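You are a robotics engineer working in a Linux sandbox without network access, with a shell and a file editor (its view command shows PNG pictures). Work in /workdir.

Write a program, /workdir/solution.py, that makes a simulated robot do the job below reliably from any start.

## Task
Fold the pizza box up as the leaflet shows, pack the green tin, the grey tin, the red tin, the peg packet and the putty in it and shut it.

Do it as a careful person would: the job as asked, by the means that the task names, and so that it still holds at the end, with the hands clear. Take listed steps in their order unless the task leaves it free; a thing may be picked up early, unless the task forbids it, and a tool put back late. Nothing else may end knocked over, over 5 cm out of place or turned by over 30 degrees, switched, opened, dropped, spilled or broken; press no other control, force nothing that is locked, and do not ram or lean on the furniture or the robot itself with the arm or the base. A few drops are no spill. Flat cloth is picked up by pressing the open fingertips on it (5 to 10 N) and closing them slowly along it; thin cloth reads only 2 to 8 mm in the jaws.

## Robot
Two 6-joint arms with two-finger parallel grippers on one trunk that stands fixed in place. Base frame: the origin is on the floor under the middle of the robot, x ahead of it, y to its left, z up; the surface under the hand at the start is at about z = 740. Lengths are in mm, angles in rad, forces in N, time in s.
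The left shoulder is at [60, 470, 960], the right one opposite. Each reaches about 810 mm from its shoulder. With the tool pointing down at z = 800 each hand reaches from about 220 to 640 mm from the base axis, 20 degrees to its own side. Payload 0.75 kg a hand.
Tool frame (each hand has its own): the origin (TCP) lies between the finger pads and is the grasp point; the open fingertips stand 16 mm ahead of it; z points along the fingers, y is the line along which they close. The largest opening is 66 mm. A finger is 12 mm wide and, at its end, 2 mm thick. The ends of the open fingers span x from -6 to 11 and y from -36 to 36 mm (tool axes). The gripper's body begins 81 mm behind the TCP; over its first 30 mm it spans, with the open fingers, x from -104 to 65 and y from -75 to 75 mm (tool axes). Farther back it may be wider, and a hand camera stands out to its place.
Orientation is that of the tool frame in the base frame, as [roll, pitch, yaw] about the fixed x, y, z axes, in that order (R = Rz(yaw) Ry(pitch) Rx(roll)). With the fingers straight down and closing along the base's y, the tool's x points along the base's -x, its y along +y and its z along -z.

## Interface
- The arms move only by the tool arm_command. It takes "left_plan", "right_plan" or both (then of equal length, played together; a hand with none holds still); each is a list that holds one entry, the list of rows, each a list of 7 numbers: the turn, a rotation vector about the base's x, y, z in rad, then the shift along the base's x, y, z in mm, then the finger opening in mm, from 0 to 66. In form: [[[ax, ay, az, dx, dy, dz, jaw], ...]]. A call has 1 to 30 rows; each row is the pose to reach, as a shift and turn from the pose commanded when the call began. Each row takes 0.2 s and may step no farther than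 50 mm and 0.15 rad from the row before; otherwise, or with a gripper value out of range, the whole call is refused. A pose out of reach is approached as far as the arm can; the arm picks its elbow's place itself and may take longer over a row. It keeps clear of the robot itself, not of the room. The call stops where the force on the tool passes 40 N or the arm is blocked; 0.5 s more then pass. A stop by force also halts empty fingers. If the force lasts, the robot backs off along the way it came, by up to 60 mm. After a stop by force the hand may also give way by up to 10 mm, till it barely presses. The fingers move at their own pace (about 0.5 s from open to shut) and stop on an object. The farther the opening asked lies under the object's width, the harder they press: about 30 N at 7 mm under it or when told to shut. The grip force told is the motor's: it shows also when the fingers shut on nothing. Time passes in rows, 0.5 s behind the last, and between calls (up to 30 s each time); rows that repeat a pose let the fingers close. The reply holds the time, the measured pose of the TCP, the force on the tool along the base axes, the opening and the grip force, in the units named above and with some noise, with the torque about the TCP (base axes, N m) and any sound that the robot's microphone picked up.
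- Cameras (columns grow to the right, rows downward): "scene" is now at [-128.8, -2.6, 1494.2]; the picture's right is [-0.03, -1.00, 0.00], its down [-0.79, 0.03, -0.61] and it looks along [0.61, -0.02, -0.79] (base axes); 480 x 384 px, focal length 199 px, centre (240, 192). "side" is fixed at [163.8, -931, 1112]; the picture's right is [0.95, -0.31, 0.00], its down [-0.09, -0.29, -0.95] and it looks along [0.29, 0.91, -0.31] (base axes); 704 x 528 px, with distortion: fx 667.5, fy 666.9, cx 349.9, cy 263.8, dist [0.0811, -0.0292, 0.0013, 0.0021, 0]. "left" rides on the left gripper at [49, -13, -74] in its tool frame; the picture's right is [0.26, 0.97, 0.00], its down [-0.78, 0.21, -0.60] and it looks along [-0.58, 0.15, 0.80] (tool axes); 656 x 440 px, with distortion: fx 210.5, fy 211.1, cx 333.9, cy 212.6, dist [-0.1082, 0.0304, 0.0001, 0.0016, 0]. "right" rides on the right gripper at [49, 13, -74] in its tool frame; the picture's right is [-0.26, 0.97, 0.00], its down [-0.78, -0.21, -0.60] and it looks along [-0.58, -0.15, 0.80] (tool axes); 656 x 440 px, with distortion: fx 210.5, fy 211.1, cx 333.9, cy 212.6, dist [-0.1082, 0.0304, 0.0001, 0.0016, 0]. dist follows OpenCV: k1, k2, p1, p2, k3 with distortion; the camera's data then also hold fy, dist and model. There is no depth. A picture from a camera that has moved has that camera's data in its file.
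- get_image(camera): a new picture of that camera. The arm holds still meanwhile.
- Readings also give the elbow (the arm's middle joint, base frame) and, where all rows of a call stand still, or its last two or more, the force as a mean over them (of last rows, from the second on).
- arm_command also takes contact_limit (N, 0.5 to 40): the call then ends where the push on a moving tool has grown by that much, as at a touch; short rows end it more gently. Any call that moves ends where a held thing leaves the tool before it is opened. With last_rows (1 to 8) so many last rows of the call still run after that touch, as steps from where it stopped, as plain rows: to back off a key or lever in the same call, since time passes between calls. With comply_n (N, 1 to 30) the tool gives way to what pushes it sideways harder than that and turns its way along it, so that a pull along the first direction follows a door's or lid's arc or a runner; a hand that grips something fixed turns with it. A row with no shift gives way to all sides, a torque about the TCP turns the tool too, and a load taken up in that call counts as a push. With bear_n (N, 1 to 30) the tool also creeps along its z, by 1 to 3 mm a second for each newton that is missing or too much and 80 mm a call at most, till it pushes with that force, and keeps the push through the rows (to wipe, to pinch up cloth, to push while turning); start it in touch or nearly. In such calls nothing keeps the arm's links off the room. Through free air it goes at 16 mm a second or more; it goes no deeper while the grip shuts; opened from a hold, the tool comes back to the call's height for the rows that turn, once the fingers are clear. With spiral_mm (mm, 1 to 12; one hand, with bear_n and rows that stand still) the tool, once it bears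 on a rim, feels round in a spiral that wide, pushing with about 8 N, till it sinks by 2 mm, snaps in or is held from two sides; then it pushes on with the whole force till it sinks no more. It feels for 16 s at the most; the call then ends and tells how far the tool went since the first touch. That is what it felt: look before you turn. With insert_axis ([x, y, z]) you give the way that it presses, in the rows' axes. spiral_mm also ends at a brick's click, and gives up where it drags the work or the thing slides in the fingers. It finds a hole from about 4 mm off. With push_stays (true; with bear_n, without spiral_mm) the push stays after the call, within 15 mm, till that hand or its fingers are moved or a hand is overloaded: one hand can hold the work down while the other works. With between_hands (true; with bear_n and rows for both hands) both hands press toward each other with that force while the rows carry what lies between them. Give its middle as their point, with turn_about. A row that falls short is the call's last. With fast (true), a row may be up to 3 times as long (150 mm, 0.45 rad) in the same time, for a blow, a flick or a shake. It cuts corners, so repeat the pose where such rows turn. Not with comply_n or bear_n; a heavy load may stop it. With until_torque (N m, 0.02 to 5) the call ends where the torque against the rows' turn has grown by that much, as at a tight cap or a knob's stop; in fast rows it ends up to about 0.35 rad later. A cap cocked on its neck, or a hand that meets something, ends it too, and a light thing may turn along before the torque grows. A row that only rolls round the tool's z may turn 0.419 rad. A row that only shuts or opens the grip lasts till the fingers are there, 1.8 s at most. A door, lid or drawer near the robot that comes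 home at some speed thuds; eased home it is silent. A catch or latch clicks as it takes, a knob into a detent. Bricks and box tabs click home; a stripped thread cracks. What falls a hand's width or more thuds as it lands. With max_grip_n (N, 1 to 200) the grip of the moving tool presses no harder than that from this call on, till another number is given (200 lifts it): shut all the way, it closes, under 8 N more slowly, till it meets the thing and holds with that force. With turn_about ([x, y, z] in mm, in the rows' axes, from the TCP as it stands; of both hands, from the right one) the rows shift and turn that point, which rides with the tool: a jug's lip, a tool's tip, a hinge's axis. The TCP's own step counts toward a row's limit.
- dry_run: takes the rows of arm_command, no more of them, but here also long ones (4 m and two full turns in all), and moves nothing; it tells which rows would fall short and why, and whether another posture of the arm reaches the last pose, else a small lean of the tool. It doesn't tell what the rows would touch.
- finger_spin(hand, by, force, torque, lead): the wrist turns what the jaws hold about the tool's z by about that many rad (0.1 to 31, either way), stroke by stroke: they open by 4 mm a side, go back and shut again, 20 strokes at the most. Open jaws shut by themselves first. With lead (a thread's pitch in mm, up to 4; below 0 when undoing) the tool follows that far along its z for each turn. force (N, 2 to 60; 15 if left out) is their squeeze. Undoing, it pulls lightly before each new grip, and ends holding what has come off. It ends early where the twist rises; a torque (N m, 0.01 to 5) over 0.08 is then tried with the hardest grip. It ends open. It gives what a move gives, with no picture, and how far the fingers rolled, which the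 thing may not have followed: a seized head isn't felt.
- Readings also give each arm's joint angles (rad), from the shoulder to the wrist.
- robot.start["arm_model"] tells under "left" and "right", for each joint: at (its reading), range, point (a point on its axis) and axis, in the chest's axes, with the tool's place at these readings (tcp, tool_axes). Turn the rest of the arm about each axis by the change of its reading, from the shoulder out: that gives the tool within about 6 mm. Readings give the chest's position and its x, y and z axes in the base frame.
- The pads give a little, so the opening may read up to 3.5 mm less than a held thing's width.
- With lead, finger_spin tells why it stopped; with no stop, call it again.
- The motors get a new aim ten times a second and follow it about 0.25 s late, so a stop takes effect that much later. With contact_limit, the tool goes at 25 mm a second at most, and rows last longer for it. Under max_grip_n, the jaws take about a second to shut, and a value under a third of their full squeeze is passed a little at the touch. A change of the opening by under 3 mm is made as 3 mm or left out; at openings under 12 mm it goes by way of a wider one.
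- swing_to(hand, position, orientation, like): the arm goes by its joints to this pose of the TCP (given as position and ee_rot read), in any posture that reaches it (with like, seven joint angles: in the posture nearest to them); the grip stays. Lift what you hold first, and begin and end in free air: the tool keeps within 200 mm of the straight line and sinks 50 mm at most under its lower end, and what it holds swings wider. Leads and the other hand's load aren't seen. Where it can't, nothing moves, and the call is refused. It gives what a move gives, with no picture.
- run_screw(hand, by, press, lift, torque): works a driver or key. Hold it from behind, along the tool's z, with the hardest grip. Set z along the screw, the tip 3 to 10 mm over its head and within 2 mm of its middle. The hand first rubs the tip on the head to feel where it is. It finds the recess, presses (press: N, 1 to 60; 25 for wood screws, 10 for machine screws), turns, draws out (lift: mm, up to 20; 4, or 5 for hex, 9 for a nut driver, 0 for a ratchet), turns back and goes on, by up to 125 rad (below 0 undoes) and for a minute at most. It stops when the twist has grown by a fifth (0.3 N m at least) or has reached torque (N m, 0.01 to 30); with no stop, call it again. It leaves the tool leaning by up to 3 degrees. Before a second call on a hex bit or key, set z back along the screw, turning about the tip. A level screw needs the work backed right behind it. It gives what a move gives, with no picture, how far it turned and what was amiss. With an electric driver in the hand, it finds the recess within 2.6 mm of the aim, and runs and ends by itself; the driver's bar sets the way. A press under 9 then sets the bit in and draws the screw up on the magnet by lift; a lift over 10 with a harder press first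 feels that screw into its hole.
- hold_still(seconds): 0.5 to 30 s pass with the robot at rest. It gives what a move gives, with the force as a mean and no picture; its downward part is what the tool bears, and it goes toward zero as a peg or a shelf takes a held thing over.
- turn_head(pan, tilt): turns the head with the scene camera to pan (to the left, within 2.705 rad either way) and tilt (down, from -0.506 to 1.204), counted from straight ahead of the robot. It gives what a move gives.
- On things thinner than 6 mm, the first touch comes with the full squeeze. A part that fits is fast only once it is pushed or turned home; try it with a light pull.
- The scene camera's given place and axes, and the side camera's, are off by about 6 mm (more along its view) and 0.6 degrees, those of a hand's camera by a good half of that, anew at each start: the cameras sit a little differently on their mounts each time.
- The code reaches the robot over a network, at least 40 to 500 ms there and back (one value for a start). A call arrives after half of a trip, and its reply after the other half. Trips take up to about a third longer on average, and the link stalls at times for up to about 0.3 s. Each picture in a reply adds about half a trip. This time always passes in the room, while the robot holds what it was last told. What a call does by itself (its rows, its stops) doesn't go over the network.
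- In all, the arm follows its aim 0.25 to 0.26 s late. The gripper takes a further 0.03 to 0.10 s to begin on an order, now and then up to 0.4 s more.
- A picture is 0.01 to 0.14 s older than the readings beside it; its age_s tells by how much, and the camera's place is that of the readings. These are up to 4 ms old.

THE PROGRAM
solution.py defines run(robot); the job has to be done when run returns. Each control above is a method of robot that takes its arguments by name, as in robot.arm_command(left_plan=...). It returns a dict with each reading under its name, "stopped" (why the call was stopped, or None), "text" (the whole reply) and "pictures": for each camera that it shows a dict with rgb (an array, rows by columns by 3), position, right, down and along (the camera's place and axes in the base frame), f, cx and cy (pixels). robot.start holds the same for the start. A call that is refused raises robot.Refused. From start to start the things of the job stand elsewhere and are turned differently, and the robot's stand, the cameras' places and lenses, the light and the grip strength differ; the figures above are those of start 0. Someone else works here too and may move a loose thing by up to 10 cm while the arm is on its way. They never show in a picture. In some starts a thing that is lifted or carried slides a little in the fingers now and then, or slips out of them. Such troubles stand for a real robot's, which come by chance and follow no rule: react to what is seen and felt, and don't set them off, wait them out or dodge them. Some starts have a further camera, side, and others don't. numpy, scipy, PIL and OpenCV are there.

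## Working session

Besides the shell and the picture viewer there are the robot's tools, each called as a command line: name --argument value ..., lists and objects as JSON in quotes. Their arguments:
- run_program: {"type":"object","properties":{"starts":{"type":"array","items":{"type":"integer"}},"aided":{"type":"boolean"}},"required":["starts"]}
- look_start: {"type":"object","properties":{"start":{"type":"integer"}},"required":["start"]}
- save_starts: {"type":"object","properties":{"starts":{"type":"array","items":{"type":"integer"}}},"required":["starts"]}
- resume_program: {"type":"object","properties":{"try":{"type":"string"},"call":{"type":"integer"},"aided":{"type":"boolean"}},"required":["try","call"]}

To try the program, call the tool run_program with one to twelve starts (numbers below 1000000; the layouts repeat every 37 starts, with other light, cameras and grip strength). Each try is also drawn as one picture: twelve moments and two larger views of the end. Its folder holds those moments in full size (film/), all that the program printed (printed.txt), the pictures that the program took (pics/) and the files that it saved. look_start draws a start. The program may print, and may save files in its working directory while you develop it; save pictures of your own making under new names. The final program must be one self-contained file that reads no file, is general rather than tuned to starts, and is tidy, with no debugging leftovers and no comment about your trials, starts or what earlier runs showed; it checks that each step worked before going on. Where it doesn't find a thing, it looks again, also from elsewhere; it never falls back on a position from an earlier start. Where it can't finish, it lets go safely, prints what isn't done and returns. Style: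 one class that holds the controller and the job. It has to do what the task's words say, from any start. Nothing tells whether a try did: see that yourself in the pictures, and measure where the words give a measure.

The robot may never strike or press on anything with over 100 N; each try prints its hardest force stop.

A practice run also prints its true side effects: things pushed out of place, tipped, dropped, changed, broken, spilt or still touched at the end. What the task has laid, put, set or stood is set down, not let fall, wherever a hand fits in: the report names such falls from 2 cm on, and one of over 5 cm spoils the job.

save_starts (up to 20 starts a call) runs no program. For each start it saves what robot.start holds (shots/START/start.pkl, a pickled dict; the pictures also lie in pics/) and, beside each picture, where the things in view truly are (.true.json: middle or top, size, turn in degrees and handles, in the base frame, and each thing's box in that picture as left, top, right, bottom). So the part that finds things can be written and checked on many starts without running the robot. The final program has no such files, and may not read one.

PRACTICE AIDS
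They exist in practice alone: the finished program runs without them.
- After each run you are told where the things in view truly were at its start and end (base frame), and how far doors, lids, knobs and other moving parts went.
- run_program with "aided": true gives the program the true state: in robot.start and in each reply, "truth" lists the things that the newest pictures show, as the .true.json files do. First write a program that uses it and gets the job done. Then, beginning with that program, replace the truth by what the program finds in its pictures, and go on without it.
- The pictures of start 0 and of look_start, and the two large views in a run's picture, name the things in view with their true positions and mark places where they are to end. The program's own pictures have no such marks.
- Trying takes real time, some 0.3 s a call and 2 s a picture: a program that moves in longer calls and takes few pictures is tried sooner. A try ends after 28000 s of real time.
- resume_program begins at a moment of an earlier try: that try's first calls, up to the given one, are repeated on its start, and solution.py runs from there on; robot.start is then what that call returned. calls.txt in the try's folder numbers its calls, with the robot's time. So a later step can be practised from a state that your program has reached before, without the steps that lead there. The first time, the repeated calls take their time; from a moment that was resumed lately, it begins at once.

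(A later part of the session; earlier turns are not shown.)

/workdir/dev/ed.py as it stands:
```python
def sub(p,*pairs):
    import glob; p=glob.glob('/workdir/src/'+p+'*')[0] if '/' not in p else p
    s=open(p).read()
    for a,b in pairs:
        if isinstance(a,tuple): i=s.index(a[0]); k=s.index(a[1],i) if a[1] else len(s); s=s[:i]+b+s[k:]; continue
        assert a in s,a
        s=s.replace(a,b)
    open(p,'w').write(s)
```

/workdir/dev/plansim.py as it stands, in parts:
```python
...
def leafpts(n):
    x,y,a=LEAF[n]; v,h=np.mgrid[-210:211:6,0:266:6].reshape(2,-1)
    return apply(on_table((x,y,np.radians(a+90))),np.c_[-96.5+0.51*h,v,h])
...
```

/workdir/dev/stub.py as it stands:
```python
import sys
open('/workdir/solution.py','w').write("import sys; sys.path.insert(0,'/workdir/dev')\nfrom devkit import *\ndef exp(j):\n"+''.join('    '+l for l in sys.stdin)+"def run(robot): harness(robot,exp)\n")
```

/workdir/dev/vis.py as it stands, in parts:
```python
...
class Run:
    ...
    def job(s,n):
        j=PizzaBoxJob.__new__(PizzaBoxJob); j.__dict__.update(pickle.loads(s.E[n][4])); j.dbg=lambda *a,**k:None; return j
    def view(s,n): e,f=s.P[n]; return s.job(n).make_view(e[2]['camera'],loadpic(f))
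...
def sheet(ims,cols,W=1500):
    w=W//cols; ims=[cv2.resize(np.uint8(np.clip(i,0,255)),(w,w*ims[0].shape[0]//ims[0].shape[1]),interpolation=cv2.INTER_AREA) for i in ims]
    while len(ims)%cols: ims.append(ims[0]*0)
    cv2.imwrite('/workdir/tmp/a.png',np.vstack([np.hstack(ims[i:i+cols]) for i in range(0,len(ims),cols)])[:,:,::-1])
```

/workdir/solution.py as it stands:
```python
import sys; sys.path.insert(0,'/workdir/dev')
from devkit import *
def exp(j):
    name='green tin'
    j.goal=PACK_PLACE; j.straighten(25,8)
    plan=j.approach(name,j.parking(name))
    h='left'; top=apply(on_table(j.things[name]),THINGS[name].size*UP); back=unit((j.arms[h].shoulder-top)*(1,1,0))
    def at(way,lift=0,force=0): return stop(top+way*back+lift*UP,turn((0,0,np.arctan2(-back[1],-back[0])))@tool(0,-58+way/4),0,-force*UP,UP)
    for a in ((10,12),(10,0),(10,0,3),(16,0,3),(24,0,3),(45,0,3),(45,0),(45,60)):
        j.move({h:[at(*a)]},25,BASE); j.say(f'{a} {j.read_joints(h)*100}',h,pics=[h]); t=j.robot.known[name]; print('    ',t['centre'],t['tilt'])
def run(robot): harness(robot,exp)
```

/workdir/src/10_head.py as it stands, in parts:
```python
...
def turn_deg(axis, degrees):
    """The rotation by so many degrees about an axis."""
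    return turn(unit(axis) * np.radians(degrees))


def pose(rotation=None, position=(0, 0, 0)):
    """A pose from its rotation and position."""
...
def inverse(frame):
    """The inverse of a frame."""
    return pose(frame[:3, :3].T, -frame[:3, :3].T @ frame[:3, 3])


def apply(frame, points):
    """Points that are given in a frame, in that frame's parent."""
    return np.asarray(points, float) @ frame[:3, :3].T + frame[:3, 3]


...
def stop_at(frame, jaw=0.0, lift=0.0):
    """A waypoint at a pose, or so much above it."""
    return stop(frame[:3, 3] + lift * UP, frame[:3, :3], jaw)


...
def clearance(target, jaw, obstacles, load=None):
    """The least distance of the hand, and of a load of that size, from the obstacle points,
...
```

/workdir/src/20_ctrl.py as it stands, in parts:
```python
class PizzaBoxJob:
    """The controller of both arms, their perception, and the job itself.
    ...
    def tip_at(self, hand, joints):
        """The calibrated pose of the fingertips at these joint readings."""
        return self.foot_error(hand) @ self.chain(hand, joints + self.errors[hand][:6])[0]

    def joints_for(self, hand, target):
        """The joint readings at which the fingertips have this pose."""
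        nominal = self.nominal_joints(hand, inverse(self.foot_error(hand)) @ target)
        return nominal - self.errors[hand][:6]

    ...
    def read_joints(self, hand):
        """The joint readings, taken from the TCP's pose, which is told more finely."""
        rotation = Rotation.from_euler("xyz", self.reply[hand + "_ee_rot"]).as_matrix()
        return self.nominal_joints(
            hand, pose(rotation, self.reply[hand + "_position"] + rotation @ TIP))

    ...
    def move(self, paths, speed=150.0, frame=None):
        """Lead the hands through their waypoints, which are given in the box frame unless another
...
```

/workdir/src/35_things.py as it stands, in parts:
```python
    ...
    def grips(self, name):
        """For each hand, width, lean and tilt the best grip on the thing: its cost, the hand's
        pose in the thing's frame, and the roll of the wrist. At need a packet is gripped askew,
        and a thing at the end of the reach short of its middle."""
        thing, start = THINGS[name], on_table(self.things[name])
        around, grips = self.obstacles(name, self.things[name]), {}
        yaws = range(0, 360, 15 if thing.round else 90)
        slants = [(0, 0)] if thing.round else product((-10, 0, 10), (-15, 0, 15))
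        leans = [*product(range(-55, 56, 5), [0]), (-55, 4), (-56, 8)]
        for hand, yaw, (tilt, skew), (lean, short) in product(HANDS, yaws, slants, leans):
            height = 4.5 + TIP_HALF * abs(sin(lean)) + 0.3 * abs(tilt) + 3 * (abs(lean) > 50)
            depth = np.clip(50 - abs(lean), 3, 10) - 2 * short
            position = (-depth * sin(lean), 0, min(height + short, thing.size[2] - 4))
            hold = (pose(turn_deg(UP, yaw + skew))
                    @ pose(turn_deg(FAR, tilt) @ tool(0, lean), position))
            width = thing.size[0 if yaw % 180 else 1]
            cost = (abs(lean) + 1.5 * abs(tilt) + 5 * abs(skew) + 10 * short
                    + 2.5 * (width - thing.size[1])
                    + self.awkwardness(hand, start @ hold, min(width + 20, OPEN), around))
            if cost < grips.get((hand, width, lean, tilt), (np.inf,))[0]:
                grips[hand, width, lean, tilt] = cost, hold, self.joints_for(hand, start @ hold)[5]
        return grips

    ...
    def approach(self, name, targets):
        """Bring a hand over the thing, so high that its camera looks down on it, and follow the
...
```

resume_program --try "072_start75" --call 284 --aided true

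```text
start 75: the program ran to its end; ended at 758 s after 30 calls; force stops 0; side effects: none; picture: runs/088_start75/film.png
truly, at the start (base frame, mm): pizza box middle [308.0, 9.0, 741.0], turned 180.0 degrees; green tin middle [674.0, 145.0, 752.0], turned -70.0 degrees; pizza box inside top [308.0, 7.0, 743.0], turned 180.0 degrees; grey tin middle [573.0, 90.0, 752.0], turned 92.0 degrees; red tin middle [562.0, -20.0, 752.0], turned -136.0 degrees; peg packet middle [550.0, -162.0, 749.0], turned 4.0 degrees; putty middle [532.0, -234.0, 750.0], turned -14.0 degrees; pizza box front wall middle [308.0, 132.0, 741.0], turned to -0.0 degrees (shut 90.0, open 0.0); pizza box back wall middle [308.0, -114.0, 741.0], turned to -0.0 degrees (shut 90.0, open 0.0); pizza box wall top middle [308.0, 162.0, 741.0], turned to -0.0 degrees (shut 90.0, open 0.0); pizza box right front ear middle [190.0, 132.0, 741.0], turned to -0.0 degrees (shut 90.0, open 0.0); pizza box lid middle [308.0, -232.0, 741.0], turned to 0.0 degrees (shut 90.0, open 0.0); pizza box inner wall middle [308.0, 192.0, 741.0], turned to -0.0 degrees (shut 90.0, open 0.0); pizza box right side middle [190.0, 9.0, 741.0], turned to 0.0 degrees (shut 90.0, open 0.0); pizza box left back ear middle [426.0, -113.0, 741.0], turned to 0.0 degrees (shut 90.0, open 0.0); pizza box right back ear middle [190.0, -113.0, 741.0], turned to 0.0 degrees (shut 90.0, open 0.0)
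truly, at the end (base frame, mm): pizza box middle [346.0, -16.0, 741.0], turned -180.0 degrees; green tin middle [734.0, 115.0, 752.0], turned -72.0 degrees; pizza box inside top [346.0, -18.0, 743.0], turned -180.0 degrees; grey tin middle [573.0, 90.0, 752.0], turned 92.0 degrees; red tin middle [522.0, 186.0, 752.0], turned -76.0 degrees; peg packet middle [571.0, -194.0, 749.0], turned -90.0 degrees; putty middle [571.0, -285.0, 750.0], turned -59.0 degrees; pizza box lid flap middle [348.0, -317.0, 876.0], turned to 69.5 degrees (shut 90.0, open 0.0); pizza box lid middle [347.0, -240.0, 810.0], turned to 0.8 degrees (shut 90.0, open 0.0); pizza box right lid wing middle [260.0, -234.0, 830.0], turned to 89.9 degrees (shut 90.0, open 0.0); pizza box left lid wing middle [434.0, -233.0, 830.0], turned to 89.2 degrees (shut 90.0, open 0.0); pizza box leaflet middle [725.0, -131.0, 873.0], turned -89.0 degrees; anchor locker middle [507.0, 320.0, 747.0], turned -90.0 degrees; pizza box left front ear middle [408.0, 78.0, 768.0], turned to 89.6 degrees (shut 90.0, open 0.0); pizza box left side middle [437.0, -16.0, 768.0], turned to 89.6 degrees (shut 90.0, open 0.0); radome middle [507.0, 375.0, 751.0], turned -90.0 degrees
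truly, parts that move: pizza box front wall turns from 90 (shut) to 0 (open) degrees: -0 at the start, -0 to 89.9 on the way, 89.5 at the end; pizza box back wall turns from 90 (shut) to 0 (open) degrees: -0 at the start, -0 to 27.8 on the way, 27.8 at the end; pizza box wall top turns from 90 (shut) to 0 (open) degrees: -0 at the start, -0 to 88.9 on the way, 88 at the end; pizza box right front ear turns from 90 (shut) to 0 (open) degrees: -0 at the start, -0 to -0 on the way, -0 at the end; pizza box lid turns from 90 (shut) to 0 (open) degrees: 0 at the start, 0 to 0.9 on the way, 0.8 at the end; pizza box inner wall turns from 90 (shut) to 0 (open) degrees: -0 at the start, -0 to 91.7 on the way, 91.2 at the end; pizza box right side turns from 90 (shut) to 0 (open) degrees: 0 at the start, 0 to 89.5 on the way, 89.5 at the end; pizza box left back ear turns from 90 (shut) to 0 (open) degrees: 0 at the start, 0 to 0 on the way, 0 at the end
```

```bash
cd /workdir && ./o | cut -c1-200 | tail -18
```

```text
[298] glance [735.2 120.    0. ] 1.18 err [ 0. -1.  0.] z 752 tilt 0 |
[300] (10, 12) [ 48.3 119.2  75.1   0.   24.1  -1.3] L [382.9 133.   41.7] e[ 0.4 -0.4  1.4] g0 f[-12   7   4] |
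     [734.0, 115.0, 752.0] 0
[302] (10, 0) [ 48.3 122.3  73.    0.   23.2  -1.2] L [383.2 132.8  29.5] e[ 0.7 -0.6  1.2] g0 f[-11   7   4] |
     [734.0, 115.0, 752.0] 0
[304] (10, 0, 3) [ 48.3 122.2  73.7   0.1  22.1  -1. ] L [383.  132.8  29.1] e[ 0.6 -0.6  0.7] g0 f[11 -4  5] |
     [734.0, 115.0, 752.0] 0
[306] (16, 0, 3) [ 48.5 120.   78.1  -1.6  25.2   0.7] L [373.6 137.3  20.4] e[-3.7  1.2 -7.9] g0 f[12 -7 -5] |
     [734.0, 115.0, 752.0] 0
[308] (24, 0, 3) [ 48.4 117.2  82.5   0.9  26.9  -2. ] L [366.1 140.3  18.9] e[-4.2  0.5 -9.3] g0 f[13 -6 -5] |
     [734.0, 115.0, 752.0] 0
[310] (45, 0, 3) [ 48.5 110.6  90.8  -0.9  34.3  -0.4] L [348.7 150.5  19.3] e[-3.4  1.  -8.6] g0 f[11 -5 -5] |
     [734.0, 115.0, 752.0] 0
[312] (45, 0) [ 48.6 109.2  90.5   0.9  33.5  -2.2] L [351.9 146.6  31.8] e[-0.1 -2.9  4. ] g0 f[ 3 -2 -3] |
     [734.0, 115.0, 752.0] 0
[314] (45, 60) [48.5 98.6 91.   0.1 44.2 -1.4] L [351.8 147.7  89.3] e[-0.3 -1.7  1.4] g0 f[ 4 -1 -4] |
     [734.0, 115.0, 752.0] 0
real 48
```

```bash
cd /workdir && sed -i 's/(-55, 4), (-56, 8)\]/(-55, 5)]/' src/35_things.py && echo /workdir/runs/082_start108/ck_16.pkl > dev/resume.txt && python3 dev/stub.py <<'E'
job(j,17,17,3)
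def skewed(name,targets):
    plan=PizzaBoxJob.approach(j,name,targets); h=pose(turn_deg(UP,15))@plan.hold
    plan.end=plan.end@inverse(plan.hold)@h; plan.hold=h; return plan
j.approach=skewed
job(j,18,19,3)
E
```

```text
(no output)
```

resume_program --try "082_start108" --call 327 --aided true

```text
start 108: the program ran to its end; ended at 934 s after 45 calls; force stops 1, the hardest at 40 N; side effects: none; picture: runs/089_start108/film.png
truly, at the start (base frame, mm): pizza box middle [326.0, 31.0, 741.0], turned 171.0 degrees; green tin middle [575.0, 19.0, 752.0], turned 132.0 degrees; pizza box inside top [325.0, 29.0, 743.0], turned 171.0 degrees; grey tin middle [509.0, 70.0, 752.0], turned 66.0 degrees; red tin middle [541.0, 195.0, 752.0], turned 49.0 degrees; peg packet middle [712.0, 243.0, 749.0], turned -71.0 degrees; putty middle [508.0, -216.0, 750.0], turned -170.0 degrees; pizza box inner wall middle [354.0, 211.0, 741.0], turned to -0.0 degrees (shut 90.0, open 0.0); pizza box wall top middle [349.0, 182.0, 741.0], turned to -0.0 degrees (shut 90.0, open 0.0); pizza box front wall middle [344.0, 153.0, 741.0], turned to -0.0 degrees (shut 90.0, open 0.0); pizza box back wall middle [307.0, -91.0, 741.0], turned to -0.0 degrees (shut 90.0, open 0.0); pizza box left back ear middle [423.0, -108.0, 741.0], turned to 0.0 degrees (shut 90.0, open 0.0); pizza box left front ear middle [461.0, 134.0, 741.0], turned to -0.0 degrees (shut 90.0, open 0.0); pizza box lid middle [289.0, -207.0, 741.0], turned to 0.0 degrees (shut 90.0, open 0.0); pizza box right front ear middle [228.0, 170.0, 741.0], turned to -0.0 degrees (shut 90.0, open 0.0); pizza box left lid wing middle [395.0, -227.0, 741.0], turned to 0.0 degrees (shut 90.0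, open 0.0)
truly, at the end (base frame, mm): pizza box middle [345.0, -14.0, 741.0], turned -180.0 degrees; green tin middle [397.0, 16.0, 755.0], turned -168.0 degrees; pizza box inside top [345.0, -16.0, 743.0], turned -180.0 degrees; grey tin middle [289.0, 3.0, 755.0], turned -27.0 degrees; red tin middle [345.0, 5.0, 755.0], turned 49.0 degrees; peg packet middle [314.0, -54.0, 752.0], turned -150.0 degrees; putty middle [572.0, -240.0, 750.0], turned 105.0 degrees; pizza box left lid wing middle [433.0, -231.0, 830.0], turned to 89.6 degrees (shut 90.0, open 0.0); pizza box lid flap middle [346.0, -314.0, 876.0], turned to 70.0 degrees (shut 90.0, open 0.0); pizza box lid middle [346.0, -238.0, 810.0], turned to 3.3 degrees (shut 90.0, open 0.0); pizza box left back ear middle [408.0, -108.0, 768.0], turned to 88.6 degrees (shut 90.0, open 0.0); pizza box wall top middle [345.0, 80.0, 795.0], turned to 87.6 degrees (shut 90.0, open 0.0); pizza box leaflet middle [730.0, -35.0, 873.0], turned -90.0 degrees; pizza box front wall middle [345.0, 83.0, 768.0], turned to 89.5 degrees (shut 90.0, open 0.0); small gun middle [345.0, 446.0, 747.0], turned -90.0 degrees; pizza box back wall middle [346.0, -134.0, 753.0], turned to 26.1 degrees (shut 90.0, open 0.0)
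truly, parts that move: pizza box inner wall turns from 90 (shut) to 0 (open) degrees: -0 at the start, -0 to 111.2 on the way, 91.6 at the end; pizza box wall top turns from 90 (shut) to 0 (open) degrees: -0 at the start, -0 to 96.9 on the way, 87.6 at the end; pizza box front wall turns from 90 (shut) to 0 (open) degrees: -0 at the start, -0 to 90.6 on the way, 89.5 at the end; pizza box back wall turns from 90 (shut) to 0 (open) degrees: -0 at the start, -0.9 to 71.2 on the way, 26.1 at the end; pizza box left back ear turns from 90 (shut) to 0 (open) degrees: 0 at the start, -24 to 150.1 on the way, 88.6 at the end; pizza box left front ear turns from 90 (shut) to 0 (open) degrees: -0 at the start, -24 to 149.6 on the way, 89.6 at the end; pizza box lid turns from 90 (shut) to 0 (open) degrees: 0 at the start, -3.3 to 21.1 on the way, 3.3 at the end; pizza box right front ear turns from 90 (shut) to 0 (open) degrees: -0 at the start, -23.7 to 149.7 on the way, 89.6 at the end
```

```bash
cd /workdir && ./o | cut -c1-170 | grep -v "tuck\| in L\|away\|home"
```

```text
== /workdir/runs/089_start108
== STEP 17 packing the peg packet
[327] plan peg packet [714.8 244.5   1.9] left lean 36 w 36.0 to [382.4 -53.3   2.6] cost 142 |
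[329] glance [714.8 242.1   1.9] 0.98 err [ 3.3 -4.8 -1.5] z 749 tilt 0 |
Trouble with packing the peg packet: something keeps the hand from the peg packet
[336] fit 0.92 [346.1 -13.5   0.1] err [ 0.4 -1.8 -0.2] top=90(88) front=95(90) NFE=94(90) FFE=100(90) flap=78(70) lid=6(3) NW=93(90)
[339] spot peg packet [715.5 244.7  -1.2] 1.00 err [ 4.  -2.3  1.3] z 749 tilt 0 |
[339] plan peg packet [715.5 244.7  -1.2] left lean 36 w 36.0 to [525.  190.    4.5] cost 138 |
[341] glance [712.2 243.9  -1.2] 0.97 err [ 0.7 -3.  -0.4] z 749 tilt 0 | back=26
Trouble with packing the peg packet: something keeps the hand from the peg packet
[349] fit 0.91 [345.6 -13.6   0.1] err [-0.  -1.9 -0.2] top=90(88) front=95(90) NFE=94(90) FFE=100(90) flap=80(70) lid=6(3) NW=93(90)
[352] spot peg packet [715.5 244.7  -1.2] 1.00 err [ 4.  -2.2  2. ] z 749 tilt 0 |
[352] plan peg packet [715.5 244.7  -1.2] left lean 50 w 36.0 to [525.  190.    4.5] cost 187 |
[354] glance [713.7 243.9  -1.2] 1.00 err [ 2.2 -3.   0.5] z 749 tilt 0 |
[356] took L [370.3 255.2   7.3] e[ 0.6  0.1 -1.3] g35 f[-2  0  2] |
[358] set L [178.5 200.6   6.4] e[-1.2 -0.5 -1.2] g35 f[-7  1  3] |
[361] glance [524.4 187.5   4.7] 0.98 err [ 0.7 -3.6  1. ] z 749 tilt 0 |
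[361] plan peg packet [524.4 187.5   4.7] left lean 0 w 36.0 to [315.7 -53.6   3.7] cost 34 |
[363] glance [524.4 188.8   4.7] 0.97 err [ 0.7 -2.2 -0.1] z 749 tilt 0 |
[365] took L [177.6 201.9   2.9] e[-1.5 -0.3 -1.6] g34 f[-1  1  4] |
[367] set L [-31.5 -40.    5.3] e[-1.5  0.  -1. ] g34 f[0 2 4] |
[370] glance [314.6 -54.6   3.7] 0.99 err [-0.3 -2.8  0.7] z 752 tilt 0 |
CHECKPOINT 17 call 371 t 926.8 real 94
FINISHED
== STEP 18 packing the putty
[371] plan putty [ 573.7 -239.    -1.3] right lean 10 w 34.0 to [387.7 -53.5   3.1] cost 65 |
Traceback (most recent call last):
  File "/workdir/dev/devkit.py", line 63, in harness
    try: fn(j)
         ~~^^^
  File "solution.py", line 9, in exp
    job(j,18,19,3)
    ~~~^^^^^^^^^^^
  File "/workdir/dev/devkit.py", line 105, in job
    if not j.attempt(title,step,tries):
           ~~~~~~~~~^^^^^^^^^^^^^^^^^^
  File "/tmp/built_15813.py", line 1760, in attempt
    step()
    ~~~~^^
  File "/tmp/built_15813.py", line 1288, in pack
    self.carry(name, self.slots(name) + nearer)
    ~~~~~~~~~~^^^^^^^^^^^^^^^^^^^^^^^^^^^^^^^^^
  File "/tmp/built_15813.py", line 1192, in carry
    plan = self.approach(name, targets)
  File "solution.py", line 6, in skewed
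    plan=PizzaBoxJob.approach(j,name,targets); h=pose(turn_deg(UP,15))@plan.hold
  File "/tmp/built_15813.py", line 1165, in approach
    self.travel(goals, BASE, linger=True)
    ~~~~~~~~~~~^^^^^^^^^^^^^^^^^^^^^^^^^^
  File "/tmp/built_15813.py", line 755, in travel
    self.move(paths)
    ~~~~~~~~~^^^^^^^
  File "/tmp/built_15813.py", line 676, in move
    self.play(rows)
    ~~~~~~~~~^^^^^^
  File "/tmp/built_15813.py", line 698, in play
    self.reply = self.robot.arm_command(
                 ~~~~~~~~~~~~~~~~~~~~~~^
  File "/workdir/dev/devkit.py", line 22, in f
    s.log.append((s.n,name,kw,{k:v for k,v in r.items() if k!='pictures'},s.job.state() if s.job else None))
                                                                          ~~~~~~~~~~~^^
  File "/workdir/dev/devkit.py", line 38, in state
    def state(s): return pickle.dumps(dict({k:v for k,v in s.__dict__.items() if k not in('robot','t0','reply')},_n=s.robot.n,reply={k:v for k,v in s.reply.items() if k!=
                         ~~~~~~~~~~~~^^^^^^^^^^^^^^^^^^^^^^^^^^^^^^^^^^^^^^^^^^^^^^^^^^^^^^^^^^^^^^^^^^^^^^^^^^^^^^^^^^^^^^^^^^^^^^^^^^^^^^^^^^^^^^^^^^^^^^^^^^^^^^^^^^^^^
AttributeError: Can't get local object 'exp.<locals>.skewed'
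real 99
```

```bash
cd /workdir && ./py <<'E'
from plansim import *
R=Run('089_start108'); np.set_printoptions(precision=2)
for n in (329,330,341,342,343,344,345,354,355):
    e=R.E[n]; j=R.job(n); j.reply=e[3]; h='left'
    P=j.tip(h); L=leafpts(34)
    print(n,e[1],e[3].get('stopped'),'tip',P[:3,3],'lag',j.lag(h),'f',e[3]['left_wrist_force'],'tq',e[3]['left_wrist_torque'],'\n   x',P[:3,0],'z',P[:3,2],'q',j.read_joints(h),'want',j.arms[h].joints,'heel',apply(P,HEEL),'leaf',clearance(P,56,L), 'reach' in e[3]['text'])
sheet([R.view(n).colour for n in (329,341,354)],3)
E
```

```text
Traceback (most recent call last):
  File "<stdin>", line 5, in <module>
  File "/tmp/built_15854.py", line 573, in tip
    return self.tip_at(hand, self.read_joints(hand))
                             ~~~~~~~~~~~~~~~~^^^^^^
  File "/tmp/built_15854.py", line 563, in read_joints
    rotation = Rotation.from_euler("xyz", self.reply[hand + "_ee_rot"]).as_matrix()
                                          ~~~~~~~~~~^^^^^^^^^^^^^^^^^^
KeyError: 'left_ee_rot'
```

View /workdir/tmp/a.png

```text
The path /workdir/tmp/a.png does not exist. Please provide a valid path.
```

```bash
cd /workdir && ./py <<'E'
from plansim import *
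R=Run('089_start108'); np.set_printoptions(precision=2)
for n in (328,330,340,342,343,344,345,353,355):
    e=R.E[n]; j=R.job(n+1); j.reply=e[3]; h='left'
    if 'left_ee_rot' not in e[3]: continue
    j.arms=R.job(n).arms
    P=j.tip(h); L=leafpts(34)
    print(n,e[1],e[3].get('stopped'),'tip',P[:3,3],'lag',j.lag(h),'f',e[3]['left_wrist_force'],'tq',e[3]['left_wrist_torque'],'\n   x',P[:3,0],'z',P[:3,2],'q',j.read_joints(h),'want',j.arms[h].joints,'heel',apply(P,HEEL),'leaf',clearance(P,56,L), 'reach' in e[3]['text'])
sheet([R.view(n).colour for n in (329,341,354)],3)
E
```

```text
328 arm_command None tip [716.09 239.83 790.6 ] lag [-0.56  0.76 -1.94] f [-8.8, 2.3, 2.1] tq [-0.05, 0.1, -0.03] 
   x [-0.17  0.81 -0.57] z [ 0.32 -0.5  -0.81] q [ 0.19  1.15  0.64  0.6   0.91 -1.29] want [ 0.2   1.15  0.62  0.6   0.92 -1.28] heel [693.24 213.42 959.27] leaf 35.0 False
330 arm_command None tip [727.72 233.68 791.98] lag [11.17 -2.98 41.44] f [-23.1, 4.5, 11.9] tq [0.06, 0.15, -0.07] 
   x [-0.12  0.8  -0.58] z [ 0.36 -0.51 -0.78] q [ 0.2   1.18  0.58  0.63  0.88 -1.34] want [ 0.2   1.24  0.57  0.62  0.89 -1.33] heel [693.98 209.79 959.19] leaf 35.0 False
340 arm_command None tip [717.2  238.76 791.25] lag [-0.26 -0.52 -1.29] f [-13.3, 3.3, 2.9] tq [0.03, 0.07, -0.03] 
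   x [ 0.19 -0.8   0.57] z [ 0.33 -0.49 -0.8 ] q [0.19 1.13 0.68 0.61 0.88 1.86] want [0.19 1.12 0.68 0.6  0.88 1.87] heel [652.05 393.   831.66] leaf 35.0 False
342 arm_command None tip [716.85 236.57 760.51] lag [ 2.79 -1.9   9.97] f [-21.7, 3.2, 6.7] tq [0.05, 0.02, -0.01] 
   x [ 0.16 -0.81  0.57] z [ 0.33 -0.5  -0.8 ] q [0.19 1.19 0.67 0.64 0.84 1.79] want [0.19 1.2  0.67 0.64 0.84 1.79] heel [655.6  392.6  800.17] leaf 34.33733418989641 False
343 arm_command None tip [717.18 236.53 760.82] lag [ 3.12 -1.94 10.28] f [-21.1, 4.4, 7.1] tq [0.0, 0.03, 0.03] 
   x [ 0.16 -0.8   0.57] z [ 0.33 -0.5  -0.8 ] q [0.19 1.19 0.67 0.64 0.84 1.79] want [0.19 1.2  0.67 0.64 0.84 1.79] heel [655.69 392.52 800.27] leaf 34.41625325023347 False
344 arm_command None tip [717.08 236.53 761.12] lag [ 3.02 -1.95 10.58] f [-20.3, 3.6, 6.8] tq [0.02, 0.02, 0.02] 
   x [ 0.16 -0.8   0.57] z [ 0.33 -0.5  -0.8 ] q [0.19 1.19 0.67 0.64 0.84 1.79] want [0.19 1.2  0.67 0.64 0.84 1.79] heel [655.59 392.52 800.56] leaf 34.715761888026236 False
345 arm_command None tip [716.17 238.84 814.58] lag [2.11 0.36 4.04] f [6.1, -1.3, -3.7] tq [-0.04, -0.11, -0.02] 
   x [ 0.17 -0.81  0.57] z [ 0.33 -0.5  -0.8 ] q [0.19 1.09 0.68 0.6  0.91 1.85] want [0.19 1.09 0.68 0.6  0.92 1.85] heel [654.32 394.42 855.03] leaf 35.0 False
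353 arm_command None tip [717.3  242.98 823.1 ] lag [ 0.5   0.13 -1.05] f [2.8, -0.3, 1.9] tq [-0.03, 0.06, -0.04] 
   x [-0.38  0.52 -0.77] z [ 0.45 -0.62 -0.64] q [ 0.15  0.98  0.99  1.01  0.67 -1.34] want [ 0.15  0.97  0.99  1.01  0.67 -1.34] heel [701.06 264.73 993.19] leaf 35.0 False
355 arm_command None tip [713.79 241.56 747.02] lag [-1.17 -0.5  -1.54] f [-9.8, 2.0, 4.0] tq [0.01, 0.08, -0.06] 
   x [-0.37  0.53 -0.76] z [ 0.43 -0.63 -0.64] q [ 0.15  1.13  0.94  1.12  0.64 -1.5 ] want [ 0.15  1.13  0.94  1.12  0.64 -1.5 ] heel [698.94 263.52 917.21] leaf 12.253930715817887 False
```

View /workdir/tmp/a.png

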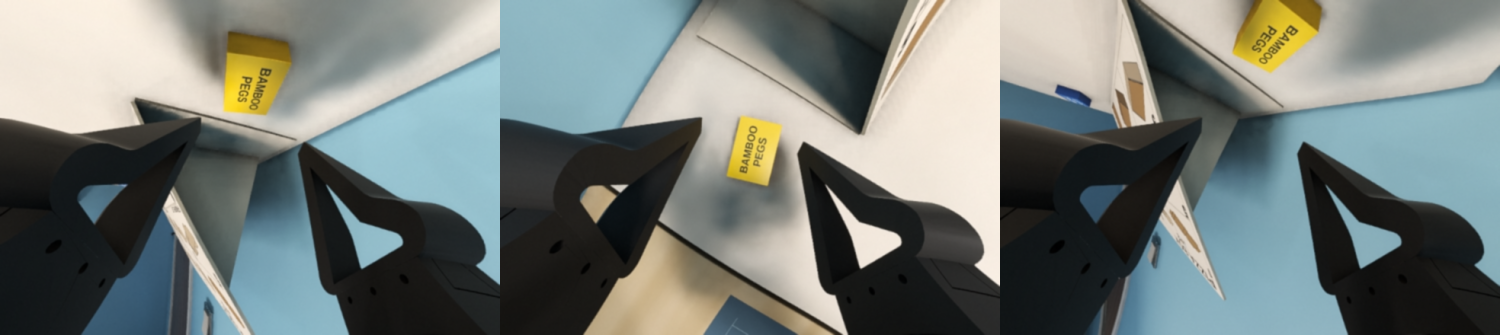

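```bash
cd /workdir && ./py <<'E'
from vis import *
seen={}
for d in sorted(glob.glob('runs/*_start*')):
    n=int(d.split('start')[-1])%37
    if not os.path.exists(d+'/log.pkl'): continue
    try: L=pickle.load(open(d+'/log.pkl','rb'))
    except Exception as e: continue
    for e in L:
        try: tr=e[3].get('truth') or []
        except Exception: tr=[]
        for t in tr:
            if not t['name'].startswith('pizza') and t['name'] not in THINGS and 'goal' not in t['name']: seen.setdefault(n,{}).setdefault(t['name'],t)
for n in sorted(seen): print(n,'; '.join(f"{k} {[int(v) for v in t.get('centre') or t.get('top')]}"+(f" {t['size']} {t['yaw']}" if max(t.get('size',[0]))>100 else '') for k,t in seen[n].items() if max(t.get('size',[0]))>100 or k=='radome'))
R=Run('082_start108')
sheet([cv2.resize(R.view(n).colour,(656,440)) for n in list(R.P)[:3]+[339]],2)
E
```

```text
0 radome [557, 325, 751]
1 radome [507, 375, 751]; model hull [385, 630, 776] [430.0, 110.0, 73.0] -90.0
2 radome [557, 425, 751]
3 radome [507, 475, 751]
4 radome [507, 425, 751]
5 radome [507, 425, 751]
6 radome [507, 375, 751]
7 radome [507, 375, 751]
8 radome [507, 375, 751]
9 radome [507, 425, 751]
10 model hull [435, 630, 776] [430.0, 110.0, 73.0] -90.0; radome [557, 375, 751]
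11 radome [507, 475, 751]
12 radome [507, 375, 751]
13 radome [507, 375, 751]
14 radome [507, 475, 751]
15 radome [507, 475, 751]
16 radome [557, 325, 751]
17 model hull [385, 630, 776] [430.0, 110.0, 73.0] -90.0; radome [507, 375, 751]
18 radome [507, 475, 751]
19 radome [507, 375, 751]
22 radome [507, 375, 751]
29 model hull [385, 680, 776] [430.0, 110.0, 73.0] -90.0; radome [507, 425, 751]
33 radome [557, 425, 751]
34 radome [507, 475, 751]
```

View /workdir/tmp/a.png

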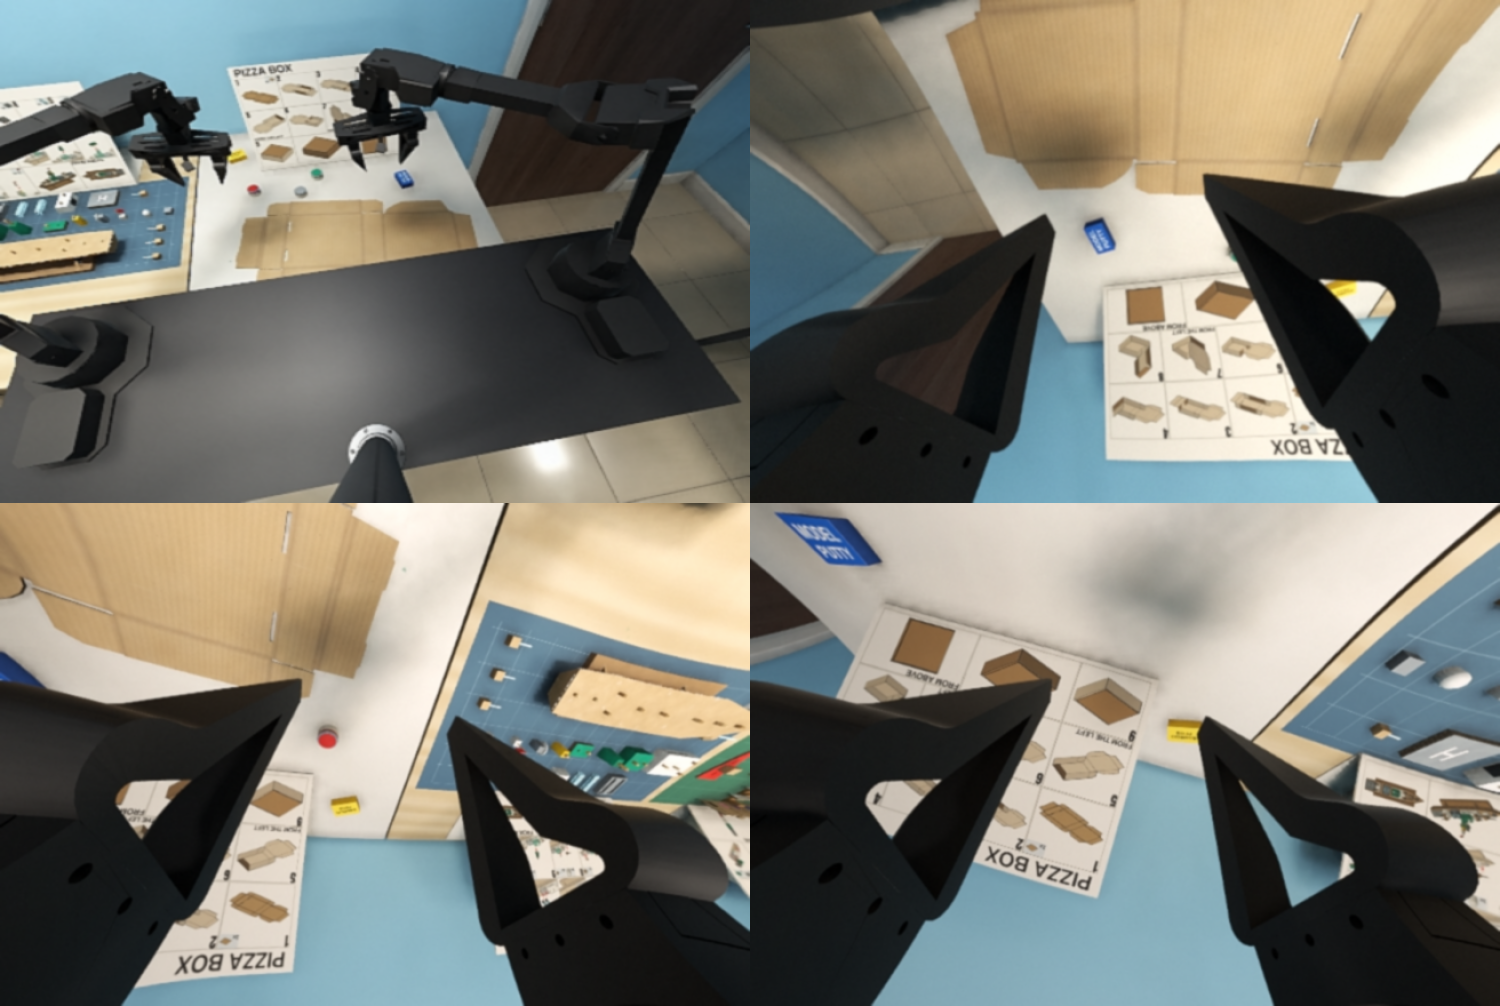

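```bash
cd /workdir && ./py <<'E'
from vis import *
np.set_printoptions(precision=3)
for p in ('082_start108','082_start34','082_start71','087_start75'):
    R=Run(p); n=max(R.E); j=R.job(n); print(p,j.errors['left'][[0,1,2,3,4,5,9,10]],j.arms['left'].limits[1])
    for n,e in R.E.items():
        if 'left_ee_rot' in e[3] and e[3]['left_joint angles'][1]>1.16:
            j=R.job(n); j.reply=e[3]; print('   ',n,e[3]['left_joint angles'][:4],j.read_joints('left')[:3],'want',j.arms['left'].joints[:3],e[3]['left_wrist_force'],str(e[3].get('stopped'))[:30])
E
```

```text
082_start108 [ 0.015  0.003  0.002 -0.055  0.046 -0.028  0.005 -0.004] [-1.815  1.222]
    330 [0.201, 1.185, 0.0, 0.616] [0.2   1.183 0.617] want [0.2   1.225 0.609] [-10.4, 2.6, 8.6] None
    331 [0.201, 1.182, 0.0, 0.614] [0.2   1.18  0.615] want [0.2   1.225 0.609] [-35.3, 7.4, 10.5] None
    332 [0.201, 1.182, 0.0, 0.613] [0.2   1.181 0.613] want [0.2   1.225 0.609] [-34.4, 6.7, 10.5] None
    333 [0.201, 1.182, 0.0, 0.613] [0.201 1.18  0.615] want [0.2   1.225 0.609] [-33.3, 6.7, 10.5] None
    343 [0.201, 1.182, 0.0, 0.618] [0.2   1.182 0.617] want [0.199 1.224 0.612] [-29.1, 6.6, 10.2] None
    344 [0.201, 1.182, 0.0, 0.618] [0.2   1.182 0.616] want [0.199 1.224 0.612] [-32.4, 6.8, 10.0] None
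    345 [0.201, 1.182, 0.0, 0.618] [0.2   1.18  0.621] want [0.199 1.224 0.612] [-32.1, 7.1, 10.1] None
    346 [0.201, 1.182, 0.0, 0.616] [0.2   1.18  0.619] want [0.199 1.224 0.612] [-30.7, 6.2, 10.0] None
    356 [0.202, 1.182, 0.0, 0.6] [0.202 1.18  0.602] want [0.2   1.225 0.611] [-28.3, 4.9, 11.4] None
    357 [0.202, 1.18, 0.0, 0.602] [0.202 1.18  0.604] want [0.2   1.225 0.611] [-30.8, 6.4, 11.3] None
    358 [0.202, 1.18, 0.0, 0.602] [0.202 1.181 0.602] want [0.2   1.225 0.611] [-29.5, 6.4, 11.2] None
    359 [0.202, 1.18, 0.0, 0.602] [0.202 1.179 0.605] want [0.2   1.225 0.611] [-29.5, 6.2, 10.4] None
    369 [0.199, 1.183, 0.0, 0.627] [0.2   1.184 0.626] want [0.2   1.222 0.617] [-23.4, 4.5, 8.6] None
    370 [0.201, 1.185, 0.0, 0.623] [0.201 1.185 0.625] want [0.2   1.222 0.617] [-9.1, 2.4, 6.5] None
    371 [0.201, 1.185, 0.0, 0.625] [0.201 1.184 0.627] want [0.2   1.222 0.617] [-9.2, 2.5, 8.3] None
    372 [0.201, 1.185, 0.0, 0.625] [0.202 1.184 0.626] want [0.2   1.222 0.617] [-10.2, 1.2, 6.9] None
082_start34 [ 0.014  0.005 -0.003 -0.055  0.047 -0.025  0.004 -0.001] [-1.815  1.222]
    320 [0.195, 1.18, 0.0, 0.606] [0.195 1.18  0.605] want [0.196 1.225 0.605] [-31.6, 5.3, 11.6] None
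    321 [0.195, 1.182, 0.0, 0.613] [0.195 1.18  0.615] want [0.196 1.225 0.605] [-32.9, 5.5, 9.9] None
    322 [0.195, 1.182, 0.0, 0.613] [0.195 1.182 0.611] want [0.196 1.225 0.605] [-32.9, 5.4, 9.8] None
    323 [0.195, 1.182, 0.0, 0.613] [0.195 1.181 0.613] want [0.196 1.225 0.605] [-32.3, 5.3, 10.9] None
    333 [0.192, 1.18, 0.0, 0.586] [0.193 1.179 0.587] want [0.195 1.225 0.605] [-22.9, 4.3, 11.4] None
    334 [0.192, 1.18, 0.0, 0.588] [0.193 1.179 0.588] want [0.195 1.225 0.605] [-25.5, 4.0, 11.9] None
    335 [0.192, 1.18, 0.0, 0.588] [0.193 1.178 0.59 ] want [0.195 1.225 0.605] [-25.5, 3.7, 11.2] None
    336 [0.192, 1.18, 0.0, 0.588] [0.193 1.178 0.59 ] want [0.195 1.225 0.605] [-26.4, 4.6, 11.3] None
    346 [0.199, 1.189, 0.0, 0.653] [0.199 1.188 0.653] want [0.2   1.198 0.659] [-11.6, 2.5, 4.7] None
    347 [0.199, 1.187, 0.0, 0.653] [0.199 1.187 0.655] want [0.2   1.198 0.659] [-18.0, 3.1, 5.9] None
    348 [0.199, 1.187, 0.0, 0.653] [0.199 1.19  0.648] want [0.2   1.198 0.659] [-17.3, 3.2, 5.3] None
    349 [0.199, 1.187, 0.0, 0.653] [0.199 1.189 0.648] want [0.2   1.198 0.659] [-16.9, 4.2, 6.6] None
    359 [0.424, 1.164, 0.0, 0.808] [0.425 1.162 0.812] want [0.429 1.161 0.815] [-8.9, 4.3, 3.8] None
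    360 [0.424, 1.164, 0.0, 0.806] [0.425 1.163 0.809] want [0.429 1.161 0.815] [-6.3, 3.3, 3.0] None
082_start71 [ 0.015  0.001  0.002 -0.055  0.047 -0.026  0.005 -0.002] [-1.815  1.222]
087_start75 [-0.001  0.001  0.004 -0.002 -0.015  0.013 -0.    -0.004] [-1.815  1.222]
    299 [0.466, 1.164, 0.0, 0.796] [0.466 1.164 0.797] want [0.469 1.165 0.8  ] [-9.1, 3.3, 3.7] None
    300 [0.466, 1.222, 0.0, 0.77] [0.466 1.221 0.771] want [0.469 1.223 0.769] [-10.6, 2.4, 4.1] None
    301 [0.466, 1.23, 0.0, 0.75] [0.466 1.23  0.751] want [0.469 1.24  0.734] [-13.1, 4.9, 3.1] None
    302 [0.466, 1.23, 0.0, 0.749] [0.467 1.231 0.75 ] want [0.469 1.258 0.696] [-10.5, 4.7, 3.2] None
    303 [0.466, 1.23, 0.0, 0.749] [0.466 1.231 0.749] want [0.467 1.231 0.75 ] [-1.3, 1.1, -0.7] None
    304 [0.466, 1.23, 0.0, 0.745] [0.467 1.231 0.745] want [0.47  1.278 0.655] [-7.5, 2.0, 2.9] None
    305 [0.466, 1.232, 0.0, 0.744] [0.467 1.231 0.744] want [0.467 1.231 0.745] [-2.2, 0.3, -0.1] None
    306 [0.466, 1.232, 0.0, 0.742] [0.466 1.231 0.743] want [0.47  1.288 0.647] [-9.8, 2.5, 3.1] None
    307 [0.466, 1.232, 0.0, 0.742] [0.467 1.231 0.743] want [0.466 1.231 0.743] [-4.0, 2.2, -0.1] None
    308 [0.466, 1.232, 0.0, 0.742] [0.467 1.231 0.743] want [0.469 1.261 0.694] [-9.5, 4.0, 2.0] None
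    309 [0.468, 1.232, 0.0, 0.74] [0.467 1.232 0.74 ] want [0.467 1.231 0.743] [-3.9, 1.7, 0.0] None
    310 [0.468, 1.23, 0.0, 0.744] [0.468 1.23  0.744] want [0.467 1.231 0.743] [7.7, -2.9, -3.0] None
```

```bash
cd /workdir && cat shots/34/pics/000_side.json | head -c 400; python3 dev/stub.py <<'E'
h='left'
for w in (0.6,0.45,0.35,0.28,0.2,0.12):
    P=lambda a: stop_at(j.tip_at(h,np.array([w,a,0.62,0,2.05,0])),OPEN)
    j.move({h:[P(1.08)]},150,BASE); j.move({h:[P(1.21)]*2},40,BASE); print(w,j.reply['left_joint angles'],j.reply['left_elbow'],j.reply['left_wrist_force']); j.move({h:[P(1.08)]},150,BASE)
E
```

```text
{"position": [204.8, 777.7, 1215.5], "right": [-0.9648, -0.2629, 0.0], "down": [-0.1141, 0.4189, -0.9008], "along": [0.2368, -0.8692, -0.4342], "f": 591.4, "cx": 349.9, "cy": 263.8, "fy": 590.9, "dist": [0.0811, -0.0292, 0.0013, 0.0021, 0], "model": "radial", "age_s": 0.112}
```

resume_program --try "082_start108" --call 327 --aided true

```text
start 108: the program ran to its end; ended at 871 s after 18 calls; force stops 0; side effects: none; picture: runs/090_start108/film.png
truly, at the start (base frame, mm): pizza box middle [326.0, 31.0, 741.0], turned 171.0 degrees; green tin middle [575.0, 19.0, 752.0], turned 132.0 degrees; pizza box inside top [325.0, 29.0, 743.0], turned 171.0 degrees; grey tin middle [509.0, 70.0, 752.0], turned 66.0 degrees; red tin middle [541.0, 195.0, 752.0], turned 49.0 degrees; peg packet middle [712.0, 243.0, 749.0], turned -71.0 degrees; putty middle [508.0, -216.0, 750.0], turned -170.0 degrees; pizza box inner wall middle [354.0, 211.0, 741.0], turned to -0.0 degrees (shut 90.0, open 0.0); pizza box wall top middle [349.0, 182.0, 741.0], turned to -0.0 degrees (shut 90.0, open 0.0); pizza box front wall middle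 [344.0, 153.0, 741.0], turned to -0.0 degrees (shut 90.0, open 0.0); pizza box back wall middle [307.0, -91.0, 741.0], turned to -0.0 degrees (shut 90.0, open 0.0); pizza box left back ear middle [423.0, -108.0, 741.0], turned to 0.0 degrees (shut 90.0, open 0.0); pizza box left front ear middle [461.0, 134.0, 741.0], turned to -0.0 degrees (shut 90.0, open 0.0); pizza box lid middle [289.0, -207.0, 741.0], turned to 0.0 degrees (shut 90.0, open 0.0); pizza box right front ear middle [228.0, 170.0, 741.0], turned to -0.0 degrees (shut 90.0, open 0.0); pizza box left lid wing middle [395.0, -227.0, 741.0], turned to 0.0 degrees (shut 90.0, open 0.0)
truly, at the end (base frame, mm): pizza box middle [345.0, -14.0, 741.0], turned -180.0 degrees; green tin middle [397.0, 16.0, 755.0], turned -168.0 degrees; pizza box inside top [345.0, -16.0, 743.0], turned -180.0 degrees; grey tin middle [289.0, 3.0, 755.0], turned -27.0 degrees; red tin middle [345.0, 5.0, 755.0], turned 49.0 degrees; peg packet middle [712.0, 243.0, 749.0], turned -71.0 degrees; putty middle [572.0, -240.0, 750.0], turned 105.0 degrees; anchor locker middle [507.0, 420.0, 747.0], turned -90.0 degrees; radome middle [507.0, 475.0, 751.0], turned -90.0 degrees; pizza box lid flap middle [346.0, -314.0, 876.0], turned to 70.0 degrees (shut 90.0, open 0.0); small gun middle [445.0, 446.0, 747.0], turned -90.0 degrees; small gun middle [593.0, 506.0, 747.0], turned -90.0 degrees; red flag middle [507.0, 530.0, 762.0], turned -90.0 degrees; small gun middle [395.0, 446.0, 747.0], turned -90.0 degrees; radar dish middle [507.0, 583.0, 756.0], turned -90.0 degrees; small gun middle [345.0, 446.0, 747.0], turned -90.0 degrees
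truly, parts that move: pizza box inner wall turns from 90 (shut) to 0 (open) degrees: -0 at the start, -0 to 91.6 on the way, 91.6 at the end; pizza box wall top turns from 90 (shut) to 0 (open) degrees: -0 at the start, -0 to 87.6 on the way, 87.6 at the end; pizza box front wall turns from 90 (shut) to 0 (open) degrees: -0 at the start, -0 to 89.5 on the way, 89.5 at the end; pizza box back wall turns from 90 (shut) to 0 (open) degrees: -0 at the start, -0 to -0 on the way, -0 at the end; pizza box left back ear turns from 90 (shut) to 0 (open) degrees: 0 at the start, 0 to 88.6 on the way, 88.6 at the end; pizza box left front ear turns from 90 (shut) to 0 (open) degrees: -0 at the start, -0 to 89.6 on the way, 89.6 at the end; pizza box lid turns from 90 (shut) to 0 (open) degrees: 0 at the start, 0 to 3.3 on the way, 3.3 at the end; pizza box right front ear turns from 90 (shut) to 0 (open) degrees: -0 at the start, -0 to -0 on the way, -0 at the end
```

```bash
cd /workdir && ./o | cut -c1-170
```

```text
== /workdir/runs/090_start108
0.6 [0.599, 1.185, 0.0, 0.628, -0.003, 2.044, 0.003] [307.9, 301.0, 1018.1] [-17.0, 10.2, 6.5]
0.45 [0.445, 1.182, 0.0, 0.618, -0.002, 2.054, -0.002] [331.0, 341.2, 1019.1] [-27.8, 13.2, 7.8]
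0.35 [0.346, 1.182, 0.0, 0.616, -0.003, 2.053, -0.003] [342.0, 368.0, 1018.9] [-22.6, 8.2, 8.6]
0.28 [0.278, 1.185, 0.0, 0.634, -0.005, 2.042, 0.0] [349.1, 387.9, 1018.0] [-16.6, 4.2, 5.9]
0.2 [0.197, 1.183, 0.0, 0.625, -0.005, 2.046, -0.002] [354.0, 411.1, 1018.0] [-25.2, 4.9, 6.7]
0.12 [0.117, 1.185, 0.0, 0.625, -0.003, 2.046, 0.0] [357.9, 435.0, 1018.0] [-18.4, 2.3, 6.9]
real 25
```

```bash
cd /workdir && ./py <<'E'
from ed import sub
sub('35',('''        blocks = sum(np.linalg.norm(apply(target, HEEL) - heel) < 50 for heel in self.blocked)
        return max(0, 15 - 100 * slack, 15 - 400 * slack) + 150 / room + 100 * blocks
''','''        blocks = sum(np.linalg.norm(apply(target - frame, HEEL_AND_WRIST), axis=1).min() < 40
                     for frame in self.blocked)
        stoop = max(0, self.joints_for(hand, target)[1] - SAFE_STOOP)
        return max(0, 15 - 100 * slack, 15 - 400 * slack) + 2000 * stoop + 150 / room + 100 * blocks
'''),
("self.blocked.append(apply(start, HEEL))","self.blocked.append(start)"))
sub('10',("HEEL = np.array([-113.0, 0.0, -130.0])  # the part of the hand that stands out farthest","HEEL_AND_WRIST = np.array([[-113, 0, -130], [0, 0, -210]])"),
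("LEAST_BEND = 0.62  # of an elbow\n","LEAST_BEND = 0.62  # of an elbow\nSAFE_STOOP = 1.155  # of an upper arm, whose stop may come before the end of its told range\n"))
sub('20',("self.blocked = []  # where a hand's heel was bound for when the hand was blocked","self.blocked = []  # poses that a hand couldn't get to"))
E
(./py dev/plansim.py "[None]" > tmp/old.txt 2>&1 &  ./py dev/plansim.py "[4]" > tmp/new.txt 2>&1; wait); grep -v "^    " tmp/old.txt; echo; grep -v "^    " tmp/new.txt
python3 dev/stub.py <<'E'
job(j,17,17,3)
def skewed(j,name,targets):
    plan=PizzaBoxJob.approach(j,name,targets); h=pose(turn_deg(UP,15))@plan.hold
    plan.end=plan.end@inverse(plan.hold)@h; plan.hold=h; return plan
Dev.approach=skewed
job(j,18,19,3)
E
```

```text
12 putty [ 578.8 -232.5    4.8]->[313.1 -52.1   1.6] right lean 10 cost 57 slack 0.30 leaf 1 !!
24
28
214.2783396244049 [ 51.8  73.8 110.9]

2 peg packet [623.3 -17.8   2.9]->[574.  200.    4.2] left lean 55 cost 298 slack 0.01 leaf 8
141.3343906402588 [50.4 77.6 95.7]
```

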